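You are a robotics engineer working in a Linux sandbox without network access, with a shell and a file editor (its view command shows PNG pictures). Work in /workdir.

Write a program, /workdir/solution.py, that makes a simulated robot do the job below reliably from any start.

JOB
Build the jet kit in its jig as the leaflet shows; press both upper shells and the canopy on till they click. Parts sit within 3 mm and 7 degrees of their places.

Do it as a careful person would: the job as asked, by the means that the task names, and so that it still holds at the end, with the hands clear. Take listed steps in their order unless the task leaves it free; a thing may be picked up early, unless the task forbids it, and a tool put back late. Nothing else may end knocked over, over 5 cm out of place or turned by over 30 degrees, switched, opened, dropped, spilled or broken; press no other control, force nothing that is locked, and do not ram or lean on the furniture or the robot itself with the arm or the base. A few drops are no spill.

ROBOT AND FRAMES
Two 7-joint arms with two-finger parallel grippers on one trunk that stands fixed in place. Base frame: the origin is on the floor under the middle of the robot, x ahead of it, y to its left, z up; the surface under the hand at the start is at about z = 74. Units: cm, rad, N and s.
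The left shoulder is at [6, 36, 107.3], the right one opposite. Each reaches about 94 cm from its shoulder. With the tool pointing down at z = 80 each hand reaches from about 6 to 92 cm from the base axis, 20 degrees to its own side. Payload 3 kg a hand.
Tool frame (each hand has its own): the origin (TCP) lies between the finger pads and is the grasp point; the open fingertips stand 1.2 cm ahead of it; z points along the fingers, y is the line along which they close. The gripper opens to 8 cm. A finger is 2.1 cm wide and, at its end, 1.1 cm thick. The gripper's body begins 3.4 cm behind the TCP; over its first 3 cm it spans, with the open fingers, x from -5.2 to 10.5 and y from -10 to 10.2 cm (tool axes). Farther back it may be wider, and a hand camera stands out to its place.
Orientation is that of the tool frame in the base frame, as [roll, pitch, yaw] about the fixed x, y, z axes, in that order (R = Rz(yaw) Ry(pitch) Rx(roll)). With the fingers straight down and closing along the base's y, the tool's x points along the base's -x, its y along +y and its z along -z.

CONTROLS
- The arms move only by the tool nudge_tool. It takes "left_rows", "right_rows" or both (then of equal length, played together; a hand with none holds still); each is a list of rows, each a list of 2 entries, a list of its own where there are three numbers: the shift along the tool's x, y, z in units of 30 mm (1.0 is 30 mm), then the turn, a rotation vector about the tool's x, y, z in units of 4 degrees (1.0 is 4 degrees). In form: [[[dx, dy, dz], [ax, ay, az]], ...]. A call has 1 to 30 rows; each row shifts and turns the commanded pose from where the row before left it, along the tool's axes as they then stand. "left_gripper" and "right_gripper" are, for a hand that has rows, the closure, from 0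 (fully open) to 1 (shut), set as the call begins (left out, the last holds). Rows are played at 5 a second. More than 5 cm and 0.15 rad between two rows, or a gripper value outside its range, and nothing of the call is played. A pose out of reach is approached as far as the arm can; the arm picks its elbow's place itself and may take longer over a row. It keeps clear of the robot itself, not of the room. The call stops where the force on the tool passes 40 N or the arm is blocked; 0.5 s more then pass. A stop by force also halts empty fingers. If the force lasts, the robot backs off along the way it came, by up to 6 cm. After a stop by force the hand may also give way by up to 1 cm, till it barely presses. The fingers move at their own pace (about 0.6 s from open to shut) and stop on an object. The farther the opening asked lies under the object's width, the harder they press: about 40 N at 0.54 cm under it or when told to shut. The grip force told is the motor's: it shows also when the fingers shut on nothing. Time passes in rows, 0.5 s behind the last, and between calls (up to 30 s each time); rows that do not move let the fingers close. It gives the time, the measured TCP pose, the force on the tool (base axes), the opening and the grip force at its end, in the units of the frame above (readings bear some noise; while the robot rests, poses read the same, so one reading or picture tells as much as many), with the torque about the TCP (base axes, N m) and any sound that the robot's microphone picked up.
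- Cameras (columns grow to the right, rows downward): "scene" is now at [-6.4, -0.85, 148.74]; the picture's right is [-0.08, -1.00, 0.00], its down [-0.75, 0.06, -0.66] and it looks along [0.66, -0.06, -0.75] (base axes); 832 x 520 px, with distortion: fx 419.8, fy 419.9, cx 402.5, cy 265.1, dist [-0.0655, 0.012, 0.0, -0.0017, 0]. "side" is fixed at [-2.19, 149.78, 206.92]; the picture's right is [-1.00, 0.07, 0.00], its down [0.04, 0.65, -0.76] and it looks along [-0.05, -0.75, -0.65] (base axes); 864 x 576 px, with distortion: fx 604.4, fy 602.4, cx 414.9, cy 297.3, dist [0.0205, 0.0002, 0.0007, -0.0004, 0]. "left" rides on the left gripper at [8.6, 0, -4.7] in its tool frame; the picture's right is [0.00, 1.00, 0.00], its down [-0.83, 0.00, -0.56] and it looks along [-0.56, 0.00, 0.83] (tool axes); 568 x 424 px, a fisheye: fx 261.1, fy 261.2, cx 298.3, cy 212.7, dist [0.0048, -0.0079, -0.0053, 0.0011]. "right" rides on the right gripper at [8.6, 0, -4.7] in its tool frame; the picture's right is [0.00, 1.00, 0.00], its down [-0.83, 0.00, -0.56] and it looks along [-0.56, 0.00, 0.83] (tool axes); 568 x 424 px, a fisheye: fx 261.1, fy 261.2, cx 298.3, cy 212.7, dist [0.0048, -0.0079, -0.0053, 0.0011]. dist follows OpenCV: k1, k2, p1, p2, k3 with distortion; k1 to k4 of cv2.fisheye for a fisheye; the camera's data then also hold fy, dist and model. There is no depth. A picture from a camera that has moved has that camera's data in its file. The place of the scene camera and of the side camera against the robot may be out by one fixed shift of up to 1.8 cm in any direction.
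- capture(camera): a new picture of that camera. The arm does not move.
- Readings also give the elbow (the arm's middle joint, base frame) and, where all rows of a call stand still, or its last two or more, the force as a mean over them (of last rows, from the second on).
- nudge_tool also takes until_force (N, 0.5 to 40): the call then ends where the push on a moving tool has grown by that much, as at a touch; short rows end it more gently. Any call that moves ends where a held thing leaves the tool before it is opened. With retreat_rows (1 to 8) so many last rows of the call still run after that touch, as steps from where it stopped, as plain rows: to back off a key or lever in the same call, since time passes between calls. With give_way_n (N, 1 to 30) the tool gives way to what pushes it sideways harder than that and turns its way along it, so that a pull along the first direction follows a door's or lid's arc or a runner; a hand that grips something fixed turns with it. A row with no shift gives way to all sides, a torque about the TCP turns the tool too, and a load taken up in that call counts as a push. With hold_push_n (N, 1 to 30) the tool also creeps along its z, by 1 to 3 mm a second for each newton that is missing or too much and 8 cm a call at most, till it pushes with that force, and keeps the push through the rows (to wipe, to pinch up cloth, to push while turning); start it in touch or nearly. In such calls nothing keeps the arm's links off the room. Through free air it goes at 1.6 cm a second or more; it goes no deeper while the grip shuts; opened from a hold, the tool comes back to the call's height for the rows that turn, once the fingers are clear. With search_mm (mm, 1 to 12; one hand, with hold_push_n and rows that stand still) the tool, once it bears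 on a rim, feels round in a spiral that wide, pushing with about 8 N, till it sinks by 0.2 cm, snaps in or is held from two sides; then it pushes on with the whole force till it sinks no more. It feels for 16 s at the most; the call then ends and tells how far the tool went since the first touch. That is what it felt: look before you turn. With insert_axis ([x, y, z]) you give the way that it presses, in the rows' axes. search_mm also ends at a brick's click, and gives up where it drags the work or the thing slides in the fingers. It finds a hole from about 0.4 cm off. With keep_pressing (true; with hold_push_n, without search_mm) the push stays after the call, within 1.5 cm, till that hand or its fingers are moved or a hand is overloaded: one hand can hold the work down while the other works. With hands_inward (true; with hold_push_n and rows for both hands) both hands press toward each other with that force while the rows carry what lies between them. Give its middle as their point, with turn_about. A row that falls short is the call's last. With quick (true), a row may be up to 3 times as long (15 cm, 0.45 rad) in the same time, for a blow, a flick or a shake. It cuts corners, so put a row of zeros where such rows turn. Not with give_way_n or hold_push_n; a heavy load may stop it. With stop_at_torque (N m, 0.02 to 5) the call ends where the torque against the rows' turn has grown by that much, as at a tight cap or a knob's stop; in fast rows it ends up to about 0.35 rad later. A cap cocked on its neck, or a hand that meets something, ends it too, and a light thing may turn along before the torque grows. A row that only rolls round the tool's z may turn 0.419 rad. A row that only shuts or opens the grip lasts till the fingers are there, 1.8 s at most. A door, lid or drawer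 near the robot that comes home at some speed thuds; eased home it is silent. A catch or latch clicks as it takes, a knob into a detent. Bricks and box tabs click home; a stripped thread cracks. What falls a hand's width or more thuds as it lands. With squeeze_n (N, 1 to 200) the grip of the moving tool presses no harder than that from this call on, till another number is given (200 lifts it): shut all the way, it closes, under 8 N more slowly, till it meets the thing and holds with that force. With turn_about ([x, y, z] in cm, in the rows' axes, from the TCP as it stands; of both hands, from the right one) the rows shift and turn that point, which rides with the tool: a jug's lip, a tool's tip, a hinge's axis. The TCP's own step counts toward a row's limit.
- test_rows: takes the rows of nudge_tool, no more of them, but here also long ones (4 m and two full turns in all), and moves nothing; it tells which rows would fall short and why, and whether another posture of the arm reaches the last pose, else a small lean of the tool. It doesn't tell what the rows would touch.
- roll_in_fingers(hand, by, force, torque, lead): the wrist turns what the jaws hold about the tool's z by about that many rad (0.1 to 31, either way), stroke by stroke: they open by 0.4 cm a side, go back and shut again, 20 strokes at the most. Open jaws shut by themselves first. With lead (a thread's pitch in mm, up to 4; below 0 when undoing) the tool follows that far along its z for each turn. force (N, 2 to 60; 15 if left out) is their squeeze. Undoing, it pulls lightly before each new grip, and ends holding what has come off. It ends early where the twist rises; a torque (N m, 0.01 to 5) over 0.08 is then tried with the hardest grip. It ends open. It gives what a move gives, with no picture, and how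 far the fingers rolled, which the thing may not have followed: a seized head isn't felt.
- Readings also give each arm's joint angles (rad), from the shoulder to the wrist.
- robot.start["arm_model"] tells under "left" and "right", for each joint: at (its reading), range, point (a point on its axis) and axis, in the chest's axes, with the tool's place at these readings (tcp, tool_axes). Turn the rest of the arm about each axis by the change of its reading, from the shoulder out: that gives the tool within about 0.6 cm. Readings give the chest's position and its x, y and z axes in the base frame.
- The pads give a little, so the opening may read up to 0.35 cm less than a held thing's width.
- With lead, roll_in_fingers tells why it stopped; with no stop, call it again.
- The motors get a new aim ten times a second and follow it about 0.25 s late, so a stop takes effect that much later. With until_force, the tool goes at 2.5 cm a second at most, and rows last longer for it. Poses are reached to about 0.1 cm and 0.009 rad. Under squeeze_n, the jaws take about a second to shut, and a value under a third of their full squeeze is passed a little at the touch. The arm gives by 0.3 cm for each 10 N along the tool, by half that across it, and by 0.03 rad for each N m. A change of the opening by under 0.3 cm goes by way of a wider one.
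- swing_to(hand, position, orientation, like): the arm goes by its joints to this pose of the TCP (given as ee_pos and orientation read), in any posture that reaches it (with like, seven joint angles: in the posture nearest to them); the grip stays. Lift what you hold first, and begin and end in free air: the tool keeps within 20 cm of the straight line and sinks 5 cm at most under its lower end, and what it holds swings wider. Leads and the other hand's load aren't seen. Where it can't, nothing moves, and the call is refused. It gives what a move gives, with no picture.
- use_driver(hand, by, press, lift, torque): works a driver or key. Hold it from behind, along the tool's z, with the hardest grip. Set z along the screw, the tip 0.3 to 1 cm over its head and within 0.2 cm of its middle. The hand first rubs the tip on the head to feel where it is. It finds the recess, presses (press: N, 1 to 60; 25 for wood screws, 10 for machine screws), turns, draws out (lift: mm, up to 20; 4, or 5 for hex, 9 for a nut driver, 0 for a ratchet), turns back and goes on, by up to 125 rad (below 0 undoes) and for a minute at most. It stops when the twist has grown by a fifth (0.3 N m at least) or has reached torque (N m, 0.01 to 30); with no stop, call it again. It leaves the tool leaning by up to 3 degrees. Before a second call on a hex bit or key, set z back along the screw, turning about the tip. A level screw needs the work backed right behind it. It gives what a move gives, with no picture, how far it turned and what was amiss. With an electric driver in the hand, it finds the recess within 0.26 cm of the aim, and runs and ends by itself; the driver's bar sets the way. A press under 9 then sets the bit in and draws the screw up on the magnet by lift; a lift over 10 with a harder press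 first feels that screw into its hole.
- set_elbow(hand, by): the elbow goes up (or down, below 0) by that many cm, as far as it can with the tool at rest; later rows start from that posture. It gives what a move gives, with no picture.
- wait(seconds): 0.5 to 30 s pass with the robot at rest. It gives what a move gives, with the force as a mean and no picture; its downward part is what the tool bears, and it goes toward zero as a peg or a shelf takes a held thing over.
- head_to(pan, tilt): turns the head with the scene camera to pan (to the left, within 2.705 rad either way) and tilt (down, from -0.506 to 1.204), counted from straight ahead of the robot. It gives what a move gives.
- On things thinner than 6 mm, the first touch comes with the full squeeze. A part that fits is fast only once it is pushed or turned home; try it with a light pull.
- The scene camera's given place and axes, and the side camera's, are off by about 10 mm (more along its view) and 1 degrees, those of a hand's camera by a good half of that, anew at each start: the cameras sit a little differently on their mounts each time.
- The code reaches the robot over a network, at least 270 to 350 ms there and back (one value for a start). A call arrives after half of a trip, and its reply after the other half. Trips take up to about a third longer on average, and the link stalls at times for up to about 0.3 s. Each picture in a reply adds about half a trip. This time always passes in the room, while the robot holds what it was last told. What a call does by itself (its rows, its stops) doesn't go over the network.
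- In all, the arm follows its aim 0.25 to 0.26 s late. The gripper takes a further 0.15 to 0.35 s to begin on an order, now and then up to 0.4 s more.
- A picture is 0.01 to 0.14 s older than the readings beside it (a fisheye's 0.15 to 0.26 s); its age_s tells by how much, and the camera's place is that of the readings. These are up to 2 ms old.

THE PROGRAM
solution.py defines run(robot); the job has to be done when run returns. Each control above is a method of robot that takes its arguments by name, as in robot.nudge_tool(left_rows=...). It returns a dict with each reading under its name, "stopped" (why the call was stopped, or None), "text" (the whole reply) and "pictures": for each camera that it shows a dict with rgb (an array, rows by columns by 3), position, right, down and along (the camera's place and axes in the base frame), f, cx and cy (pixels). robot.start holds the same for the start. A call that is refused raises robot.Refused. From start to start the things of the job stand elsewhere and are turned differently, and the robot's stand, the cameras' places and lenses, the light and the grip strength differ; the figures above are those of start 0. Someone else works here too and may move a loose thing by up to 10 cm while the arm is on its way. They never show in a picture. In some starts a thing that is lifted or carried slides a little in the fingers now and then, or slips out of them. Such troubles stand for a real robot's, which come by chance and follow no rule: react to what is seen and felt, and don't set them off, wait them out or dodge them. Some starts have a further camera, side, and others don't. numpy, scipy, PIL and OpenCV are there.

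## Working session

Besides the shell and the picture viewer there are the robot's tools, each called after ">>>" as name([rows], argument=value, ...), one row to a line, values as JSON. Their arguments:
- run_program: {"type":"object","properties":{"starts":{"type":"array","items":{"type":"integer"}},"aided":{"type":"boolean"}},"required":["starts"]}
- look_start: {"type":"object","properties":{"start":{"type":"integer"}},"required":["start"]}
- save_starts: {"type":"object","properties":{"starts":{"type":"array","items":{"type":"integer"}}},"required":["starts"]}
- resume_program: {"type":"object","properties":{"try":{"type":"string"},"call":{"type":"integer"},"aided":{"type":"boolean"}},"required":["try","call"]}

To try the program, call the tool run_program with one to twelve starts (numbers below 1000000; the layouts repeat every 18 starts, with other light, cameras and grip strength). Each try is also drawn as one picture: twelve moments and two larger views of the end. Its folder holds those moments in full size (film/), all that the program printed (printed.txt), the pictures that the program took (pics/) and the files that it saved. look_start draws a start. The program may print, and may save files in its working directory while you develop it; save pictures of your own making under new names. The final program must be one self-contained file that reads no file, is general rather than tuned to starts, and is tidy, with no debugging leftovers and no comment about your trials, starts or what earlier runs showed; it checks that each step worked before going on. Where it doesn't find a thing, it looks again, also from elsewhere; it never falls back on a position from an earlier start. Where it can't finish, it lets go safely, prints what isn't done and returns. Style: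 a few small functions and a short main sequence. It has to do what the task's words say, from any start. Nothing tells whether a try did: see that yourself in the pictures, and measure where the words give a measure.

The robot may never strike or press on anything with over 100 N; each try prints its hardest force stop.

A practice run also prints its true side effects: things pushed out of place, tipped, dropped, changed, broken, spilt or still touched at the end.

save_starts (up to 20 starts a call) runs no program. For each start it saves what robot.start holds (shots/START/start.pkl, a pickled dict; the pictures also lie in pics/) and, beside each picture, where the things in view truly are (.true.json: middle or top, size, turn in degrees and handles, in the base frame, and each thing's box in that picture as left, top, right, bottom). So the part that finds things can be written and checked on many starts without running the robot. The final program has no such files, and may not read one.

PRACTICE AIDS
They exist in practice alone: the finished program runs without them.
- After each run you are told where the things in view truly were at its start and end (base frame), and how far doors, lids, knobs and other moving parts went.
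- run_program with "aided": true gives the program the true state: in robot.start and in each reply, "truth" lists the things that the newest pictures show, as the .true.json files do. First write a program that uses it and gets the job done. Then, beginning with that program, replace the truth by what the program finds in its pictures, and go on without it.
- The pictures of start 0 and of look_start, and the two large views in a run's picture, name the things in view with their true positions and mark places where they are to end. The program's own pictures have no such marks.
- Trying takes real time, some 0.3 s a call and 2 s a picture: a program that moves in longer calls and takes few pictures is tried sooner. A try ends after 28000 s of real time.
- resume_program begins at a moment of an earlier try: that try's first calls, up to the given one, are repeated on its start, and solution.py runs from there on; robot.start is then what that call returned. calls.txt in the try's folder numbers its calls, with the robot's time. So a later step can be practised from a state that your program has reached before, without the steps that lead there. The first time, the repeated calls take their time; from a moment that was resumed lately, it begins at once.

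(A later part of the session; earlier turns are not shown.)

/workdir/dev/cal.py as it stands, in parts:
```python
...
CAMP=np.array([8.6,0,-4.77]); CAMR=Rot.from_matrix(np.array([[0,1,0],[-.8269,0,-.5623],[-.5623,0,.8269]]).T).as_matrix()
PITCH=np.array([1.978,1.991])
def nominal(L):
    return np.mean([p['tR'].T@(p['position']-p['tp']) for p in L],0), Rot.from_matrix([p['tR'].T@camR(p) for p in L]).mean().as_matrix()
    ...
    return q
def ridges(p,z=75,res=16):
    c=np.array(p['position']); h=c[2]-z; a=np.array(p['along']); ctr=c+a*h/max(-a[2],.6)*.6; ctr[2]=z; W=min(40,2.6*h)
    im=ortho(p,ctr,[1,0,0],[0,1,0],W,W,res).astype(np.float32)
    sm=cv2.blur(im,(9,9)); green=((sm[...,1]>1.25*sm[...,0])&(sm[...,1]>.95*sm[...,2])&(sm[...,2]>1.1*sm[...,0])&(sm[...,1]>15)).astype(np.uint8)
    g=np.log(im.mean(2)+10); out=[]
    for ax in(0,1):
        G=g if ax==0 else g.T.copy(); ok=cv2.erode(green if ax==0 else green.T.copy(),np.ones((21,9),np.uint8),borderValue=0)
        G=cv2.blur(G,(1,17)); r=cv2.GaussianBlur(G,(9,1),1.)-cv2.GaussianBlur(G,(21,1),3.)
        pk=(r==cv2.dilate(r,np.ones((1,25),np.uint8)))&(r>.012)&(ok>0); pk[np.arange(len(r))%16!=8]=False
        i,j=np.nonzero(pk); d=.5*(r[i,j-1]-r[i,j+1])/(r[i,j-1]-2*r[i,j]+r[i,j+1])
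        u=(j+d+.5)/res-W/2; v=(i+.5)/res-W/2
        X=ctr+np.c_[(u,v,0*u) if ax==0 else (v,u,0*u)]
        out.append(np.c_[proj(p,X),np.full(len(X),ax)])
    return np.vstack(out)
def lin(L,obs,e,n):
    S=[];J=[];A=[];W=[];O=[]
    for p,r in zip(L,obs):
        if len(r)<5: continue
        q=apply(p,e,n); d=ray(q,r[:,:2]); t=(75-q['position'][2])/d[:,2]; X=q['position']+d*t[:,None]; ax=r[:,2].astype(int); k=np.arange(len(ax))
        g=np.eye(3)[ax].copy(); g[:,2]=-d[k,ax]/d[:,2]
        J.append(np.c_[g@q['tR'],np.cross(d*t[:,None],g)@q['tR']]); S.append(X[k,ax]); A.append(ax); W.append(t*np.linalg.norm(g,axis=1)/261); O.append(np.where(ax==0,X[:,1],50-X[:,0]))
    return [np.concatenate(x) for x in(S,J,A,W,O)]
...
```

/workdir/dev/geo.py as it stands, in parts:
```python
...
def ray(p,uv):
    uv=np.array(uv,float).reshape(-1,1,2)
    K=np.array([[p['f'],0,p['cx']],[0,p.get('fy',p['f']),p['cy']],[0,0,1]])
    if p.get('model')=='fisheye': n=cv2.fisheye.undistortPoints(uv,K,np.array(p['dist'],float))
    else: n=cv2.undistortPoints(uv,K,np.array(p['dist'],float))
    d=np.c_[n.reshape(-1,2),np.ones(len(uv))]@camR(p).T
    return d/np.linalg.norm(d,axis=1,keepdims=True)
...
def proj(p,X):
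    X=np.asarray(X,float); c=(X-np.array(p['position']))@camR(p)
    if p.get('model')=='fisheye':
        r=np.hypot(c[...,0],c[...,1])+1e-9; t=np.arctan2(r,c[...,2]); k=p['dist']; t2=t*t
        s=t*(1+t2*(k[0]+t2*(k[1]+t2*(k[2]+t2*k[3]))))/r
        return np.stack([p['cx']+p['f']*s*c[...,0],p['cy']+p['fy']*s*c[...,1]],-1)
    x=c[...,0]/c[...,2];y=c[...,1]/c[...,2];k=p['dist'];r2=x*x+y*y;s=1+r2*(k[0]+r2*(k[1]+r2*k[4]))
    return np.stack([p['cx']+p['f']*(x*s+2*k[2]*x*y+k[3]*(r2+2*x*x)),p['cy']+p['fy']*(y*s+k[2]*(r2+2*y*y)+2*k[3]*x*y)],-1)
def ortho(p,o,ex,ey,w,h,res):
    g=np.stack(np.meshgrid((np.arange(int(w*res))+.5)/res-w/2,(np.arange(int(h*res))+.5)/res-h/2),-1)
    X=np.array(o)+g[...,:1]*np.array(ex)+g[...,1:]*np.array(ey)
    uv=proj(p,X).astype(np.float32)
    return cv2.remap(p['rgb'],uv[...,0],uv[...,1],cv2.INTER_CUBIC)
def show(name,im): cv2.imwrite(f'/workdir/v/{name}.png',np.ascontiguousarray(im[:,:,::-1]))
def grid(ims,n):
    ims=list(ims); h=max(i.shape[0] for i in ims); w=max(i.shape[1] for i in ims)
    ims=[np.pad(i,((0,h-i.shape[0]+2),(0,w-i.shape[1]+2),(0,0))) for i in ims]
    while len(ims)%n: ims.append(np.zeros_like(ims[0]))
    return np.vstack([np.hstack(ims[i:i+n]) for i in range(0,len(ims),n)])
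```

```bash
cd /workdir; cat > /tmp/a.py <<'E'
import sys; sys.path.insert(0,'dev')
from cal import *
import cal
for f in('006_start15','006_start10','007_start10','007_start12'):
    L=pickle.load(open(f'dev/c_{f}.pkl','rb')); L=[p for i,p in enumerate(L) if i==0 or np.linalg.norm(p['tp']-L[i-1]['tp'])>1]; n=nominal(L); obs=[ridges(p) for p in L]; m=L[0]['m']
    e=np.zeros(6); S,J,A,W,O=lin(L,obs,e,n); r=((S+O*m[2]-m[A]+PITCH[A]/2)%PITCH[A]-PITCH[A]/2)
    dz=np.concatenate([(lambda d,a:d[np.arange(len(a)),a]/d[:,2])(ray(p,o[:,:2]),o[:,2].astype(int)) for p,o in zip(L,obs) if len(o)>=5])
    Sc=S-np.array([S[A==0].mean(),S[A==1].mean()])[A]
    Jf=np.c_[J,-np.eye(2)[A],O,dz,-np.eye(2)[A]*(Sc/PITCH[A])[:,None]]/W[:,None]; r=r/W; dx=np.zeros(12)
    for it in range(10):
        w=1/(1+((r+Jf@dx)/.5)**2); dx=-np.linalg.solve((Jf.T*w)@Jf,(Jf.T*w)@r)
    print(f,dx[:3],'z',75+dx[9],'pitch',(PITCH+dx[10:]).round(4).tolist(),np.median(abs(r+Jf@dx)))
E
python3 /tmp/a.py
```

```text
006_start15 [-0.006  0.002 -0.055] z 75.05011483232862 pitch [1.9783, 1.9905] 0.2444853383558409
006_start10 [-0.005  0.001 -0.059] z 75.04991101818196 pitch [1.9784, 1.9909] 0.2463971277275668
007_start10 [-0.028 -0.    -0.058] z 75.05049394055166 pitch [1.9772, 1.9907] 0.29366378808359467
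007_start12 [ 0.002 -0.007 -0.01 ] z 75.01299197174558 pitch [1.9771, 1.9897] 0.2605504070936294
```

```bash
cd /workdir; sed -i 's/PITCH=np.array(\[1.978,1.991\])/PITCH=np.array([1.978,1.9905]); ZM=75.045/; s/def ridges(p,z=75,/def ridges(p,z=ZM,/; s/t=(75-q/t=(ZM-q/' dev/cal.py
cat >> dev/geo.py <<'E'
def aim(p,c,up=(0,0,1)):
    d=np.array(c,float)-p['position']; d/=np.linalg.norm(d); u=np.array(up,float)
    if abs(d[2])>.97: u=np.array([1.,0,0])
    ex=np.cross(d,u); ex/=np.linalg.norm(ex); return ex,np.cross(d,ex)
def crop(p,c,w,h,res):
    ex,ey=aim(p,c); return ortho(p,c,ex,ey,w,h,res)
def bright(im,g=.7): return (255*(im/255.)**g).astype(np.uint8)
def uniq(L): return [p for i,p in enumerate(L) if i==0 or np.linalg.norm(p['tp']-L[i-1]['tp'])>1 or np.abs(p['tR']-L[i-1]['tR']).max()>.1]
E
python3 dev/cal.py 006_start15 006_start10 007_start10 007_start12
cat > /tmp/a.py <<'E'
import sys; sys.path.insert(0,'dev')
from cal import *
L=uniq(pickle.load(open('dev/c_007_start10.pkl','rb')))
def V(tag,c,w,h,res,k): 
    P=[p for p in L if p['tag']==tag]; return [bright(crop(P[i%len(P)],c,w,h,res)) for i in k]
a=grid(V('tub',[26.4,13,75],8,5.5,48,[1,2,3,4,5,6,8,9]),4)
b=grid(V('seat',[38.4,32.1,76.5],3.5,4.2,55,[0,1,2,3,4,5,7,9]),8)
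c=grid(V('intake',[36.4,11.1,76.1],6,4,43,[0,1,2,3,4,5,6,7,8,9,10,11]),6)
show('a',grid([a],1)); show('b',grid([b,c],1))
E
python3 /tmp/a.py
```

```text
18656 coh [0.93  0.881] e [-0.944  0.211  0.078] [-0.175 -0.364  0.172] m [ 0.079  0.013 -0.   ] mad px 0.22821517737134173
16491 coh [0.824 0.822] e [0.337 0.111 0.761] [-0.575 -0.732 -0.236] m [-0.992  1.052  0.   ] mad px 0.23114273910486144
14527 coh [0.816 0.723] e [0.341 0.094 0.76 ] [-0.59  -0.738 -0.245] m [0.984 1.04  0.   ] mad px 0.30003830589499303
17330 coh [0.771 0.713] e [ 0.025 -0.187 -0.795] [-0.184  0.718  0.653] m [-0.864  0.004  0.   ] mad px 0.2661521041066691
```

View /workdir/v/a.png

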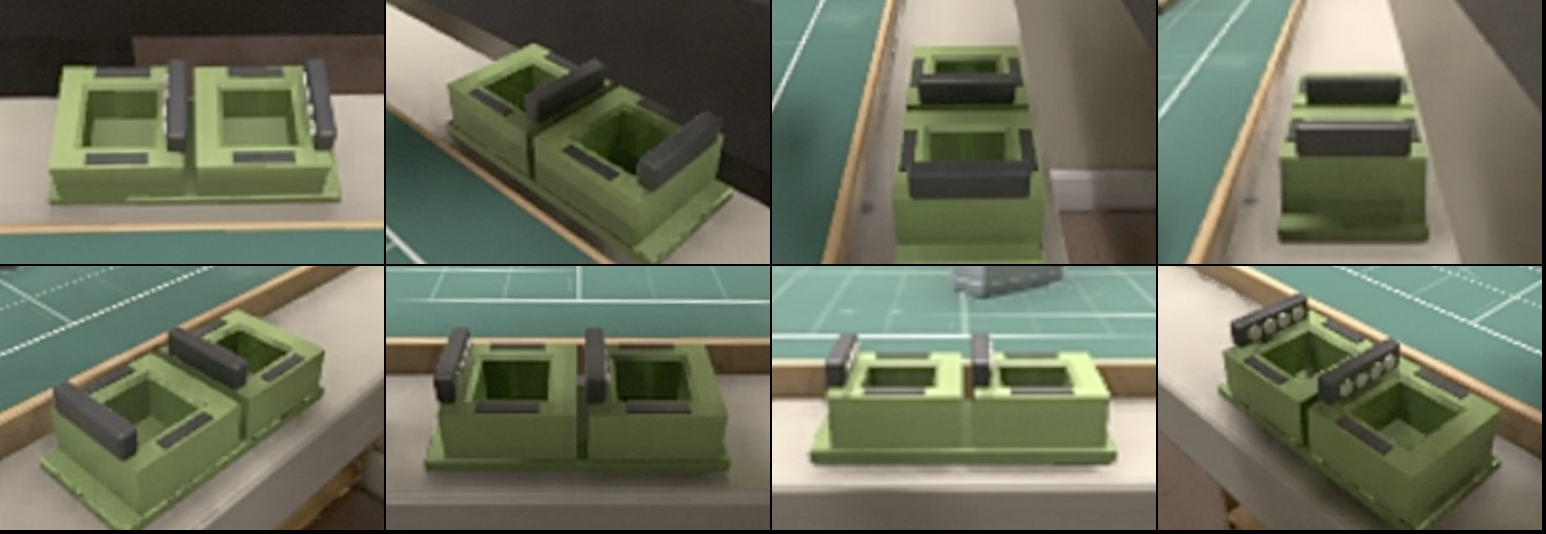

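View /workdir/v/b.png

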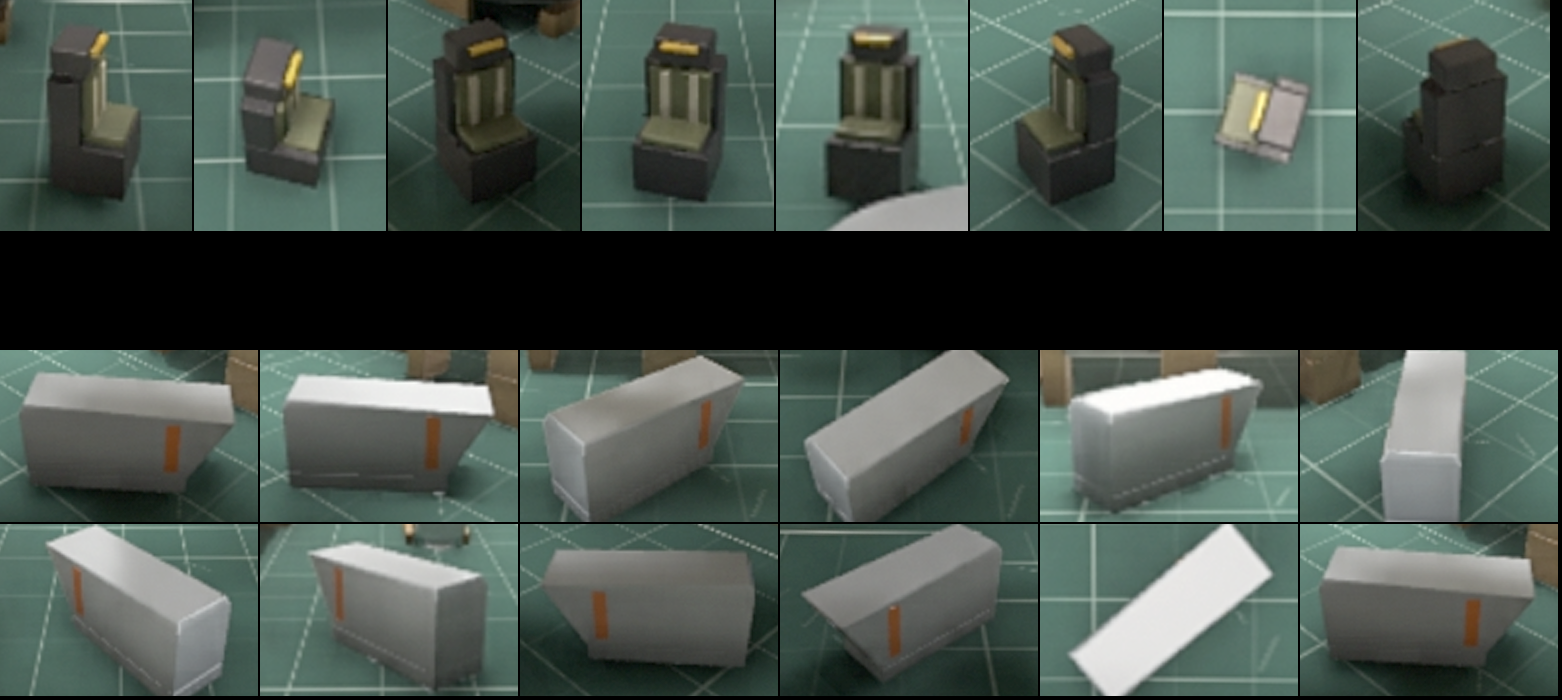

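```bash
cd /workdir; cat > /tmp/a.py <<'E'
import sys; sys.path.insert(0,'dev')
from cal import *
L=uniq(pickle.load(open('dev/c_007_start10.pkl','rb')))
def V(tag,c,w,h,res,k): 
    P=[p for p in L if p['tag']==tag]; return [bright(crop(P[i%len(P)],c,w,h,res),.8) for i in k]
a=grid(V('front',[36,42.3,76.5],11,7,35,[0,1,2,3,5,6,8,9]),4)
b=grid(V('canopy',[45,49,75.2],8,5.5,32,[0,1,2,3,5,6,7,8,9,10,11,4]),6)
c=grid(V('nose',[32.5,28.3,76.4],7,4.5,37,[0,1,2,3,4,5,6,7,8,9,10,11]),6)
show('a',np.vstack([i[:,:1540] for i in(a,b,c)]))
a=grid(V('tail',[51.7,42.1,75.9],17,9,30,[0,2,4,5,6,9]),3)
b=grid(V('spar',[53.3,33.1,76.2],14,6,36,[1,2,4,6,7,9]),3)
show('b',np.vstack([i[:,:1518] for i in(a,b)]))
E
python3 /tmp/a.py
```

```text
(no output)
```

View /workdir/v/a.png

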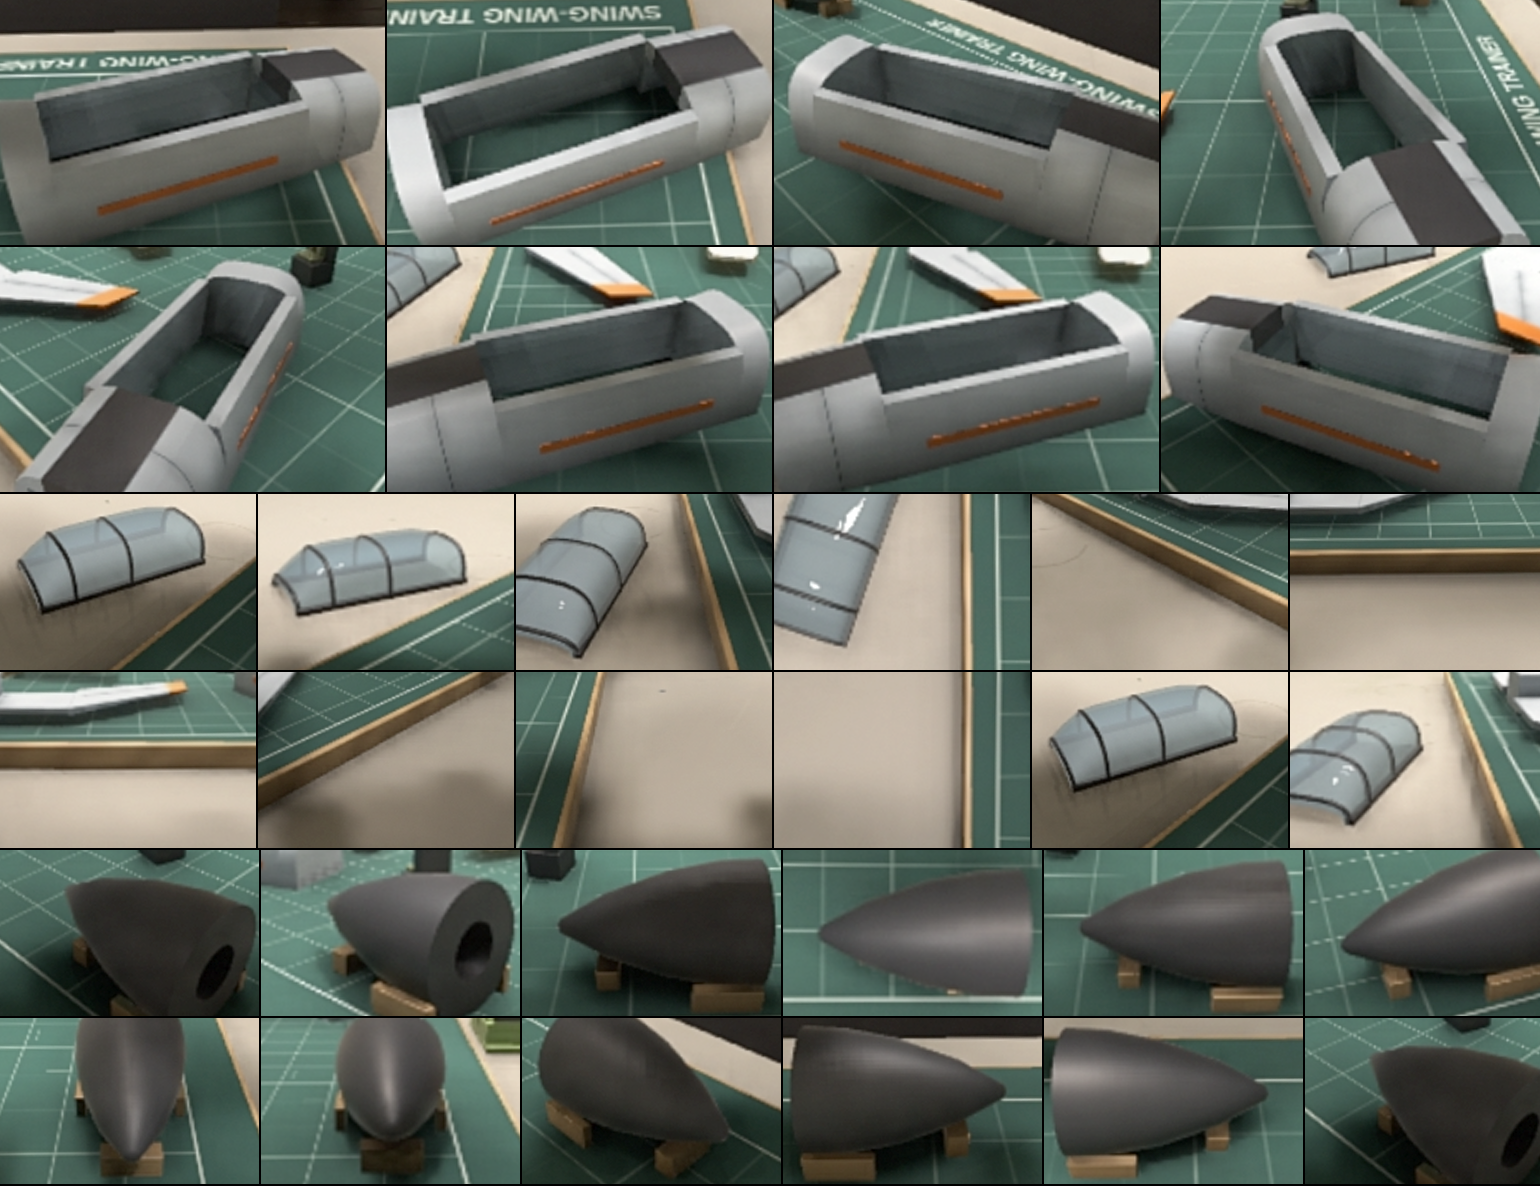

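View /workdir/v/b.png

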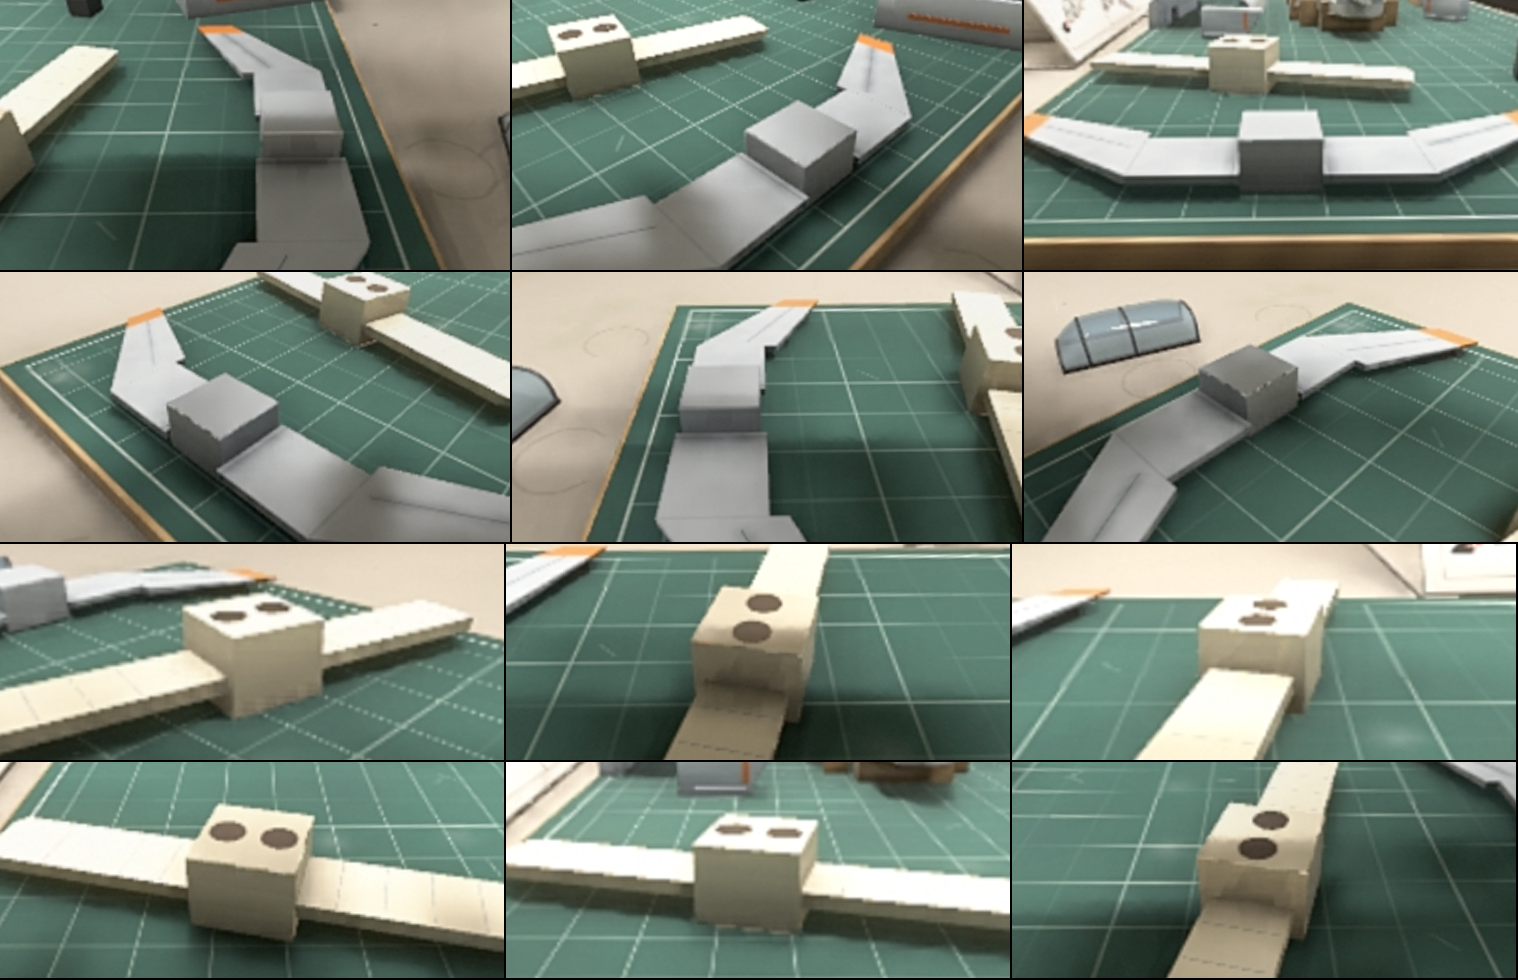

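```bash
cd /workdir; cat > /tmp/a.py <<'E'
import sys; sys.path.insert(0,'dev')
from cal import *
L=uniq(pickle.load(open('dev/c_007_start12.pkl','rb')))
print([(t,sum(p['tag']==t for p in L)) for t in dict.fromkeys(p['tag'] for p in L)])
def V(tag,c,w,h,res,k): 
    P=[p for p in L if p['tag']==tag]; return [bright(crop(P[i%len(P)],c,w,h,res),.8) for i in k]
a=grid(V('engine',[44.5,-6.2,76],8,5,32,[0,2,3,4,6,9]),6)
b=grid(V('nozzle',[43,-24.1,76.1],4.5,4,57,[0,2,4,5,7,8]),6)
c=grid(V('fin',[47.3,-36.9,77.9],8,8,32,[0,1,2,3,4,5]),6)
d=grid(V('swing',[61.7,-36,76.7],14,11,27.5,[0,1,2,3])+V('pwing',[62.8,-26,76.7],14,11,27.5,[0,1,2,3]),4)
show('a',np.vstack([i[:,:1540] for i in(a,b,c,d)]))
E
python3 /tmp/a.py
```

```text
[('engine', 10), ('nozzle', 10), ('fin', 9), ('swing', 5), ('pwing', 4), ('rear', 4)]
```

View /workdir/v/a.png

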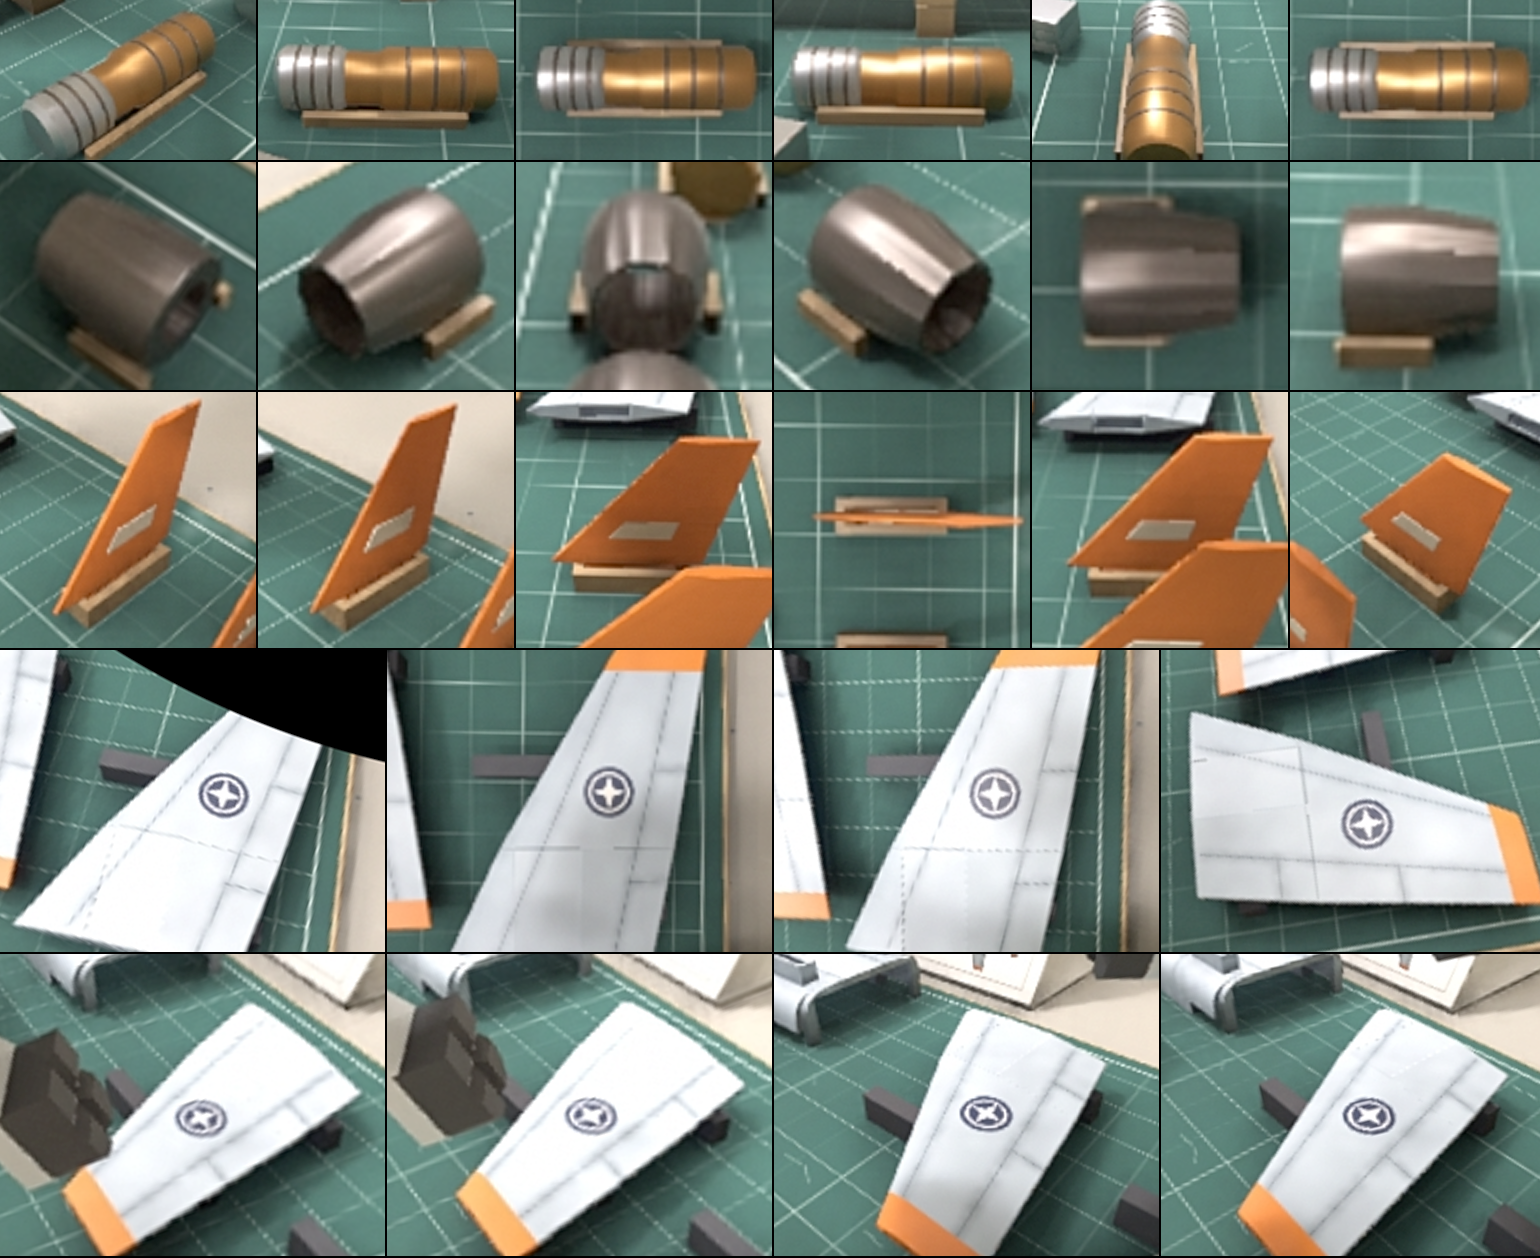

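```bash
cd /workdir
cat >> dev/geo.py <<'E'
def ruler(im,x0,y0,res,sx=1,sy=1,step=1):
    """x0,y0: coordinates at the left/top edge; sx,sy: +1 if the coordinate grows with the pixel"""
    im=np.ascontiguousarray(im); h,w=im.shape[:2]
    for v in np.arange(-200,200,step/2):
        u=int(round((v-x0)*sx*res-.5)); big=abs(v/step-round(v/step))<.01
        if 0<=u<w:
            cv2.line(im,(u,0),(u,9 if big else 4),(255,255,0)); cv2.line(im,(u,h-1),(u,h-(9 if big else 4)),(255,255,0))
            if big: cv2.putText(im,f'{v:g}',(u+2,18),0,.38,(255,0,0))
        u=int(round((v-y0)*sy*res-.5))
        if 0<=u<h:
            cv2.line(im,(0,u),(9 if big else 4,u),(255,255,0)); cv2.line(im,(w-1,u),(w-(9 if big else 4),u),(255,255,0))
            if big: cv2.putText(im,f'{v:g}',(10,u+4),0,.38,(255,0,0))
    return im
def fuse(L,o,ex,ey,w,h,res,pw=6):
    g=np.stack(np.meshgrid((np.arange(int(w*res))+.5)/res-w/2,(np.arange(int(h*res))+.5)/res-h/2),-1)
    X=np.array(o)+g[...,:1]*np.array(ex)+g[...,1:]*np.array(ey); n=np.cross(ex,ey); acc=0;W=1e-12
    for p in L:
        uv=proj(p,X).astype(np.float32); d=X-p['position']; r=np.linalg.norm(d,axis=-1)
        wt=(np.clip(d@n/r,0,1)*10/r)**pw*((uv[...,1]<255)&(uv[...,1]>3)&(abs(uv[...,0]-298)<250)|((abs(uv[...,0]-298)<80)&(uv[...,1]<330)&(uv[...,1]>3))) +1e-20
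        acc=acc+cv2.remap(p['rgb'],uv[...,0],uv[...,1],cv2.INTER_CUBIC)*wt[...,None]; W=W+wt
    return np.clip(acc/W[...,None],0,255).astype(np.uint8)
def shift(L,o):
    return [dict(p,position=p['position']-o,tp=p['tp']-o) for p in L]
E
cat > /tmp/a.py <<'E'
import sys; sys.path.insert(0,'dev')
from cal import *
L=shift(uniq(pickle.load(open('dev/c_006_start15.pkl','rb'))),np.array([-15,5,0]))
# plane sweep for heights
P=[p for p in L if p['tag']in('top','near')]
for name,c,w,h in(('rim',[64,-10],5,5),('tubrim',[64,4],5,4),('edge',[59.6,-4],4,1.2)):
    sc=[]
    for z in np.arange(77,79.5,.1):
        Q=sorted(P,key=lambda p:abs(p['position'][1]-c[1]))[:5]
        I=np.array([(lambda g:(g-g.mean())/g.std())(cv2.GaussianBlur(ortho(p,[*c,z],[0,-1,0],[-1,0,0],w,h,20).mean(2),(0,0),1)) for p in Q]); sc.append(I.var(0).mean())
    print(name,np.round(sc,2))
T=[p for p in L if p['tag']=='top']
a=fuse(T,[64,4.5,78.2],[0,-1,0],[-1,0,0],19,11,80,20); b=fuse(T,[64,-13.5,78.2],[0,-1,0],[-1,0,0],19,11,80,20)
show('a',np.vstack([ruler(a,14,69.5,80,-1,-1),ruler(b,-4,69.5,80,-1,-1)]))
E
python3 /tmp/a.py
```

```text
rim [0.47 0.44 0.43 0.42 0.43 0.45 0.46 0.45 0.44 0.44 0.46 0.47 0.46 0.46 0.51 0.59 0.67 0.73 0.76 0.77 0.75 0.7  0.66 0.64 0.63]
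tubrim [0.3  0.27 0.25 0.23 0.21 0.21 0.21 0.22 0.23 0.24 0.24 0.24 0.24 0.24 0.26 0.29 0.32 0.35 0.38 0.42 0.45 0.48 0.51 0.55 0.58]
edge [0.66 0.64 0.62 0.57 0.49 0.47 0.53 0.57 0.56 0.54 0.54 0.54 0.55 0.56 0.58 0.61 0.65 0.72 0.75 0.76 0.74 0.66 0.62 0.62 0.58]
```

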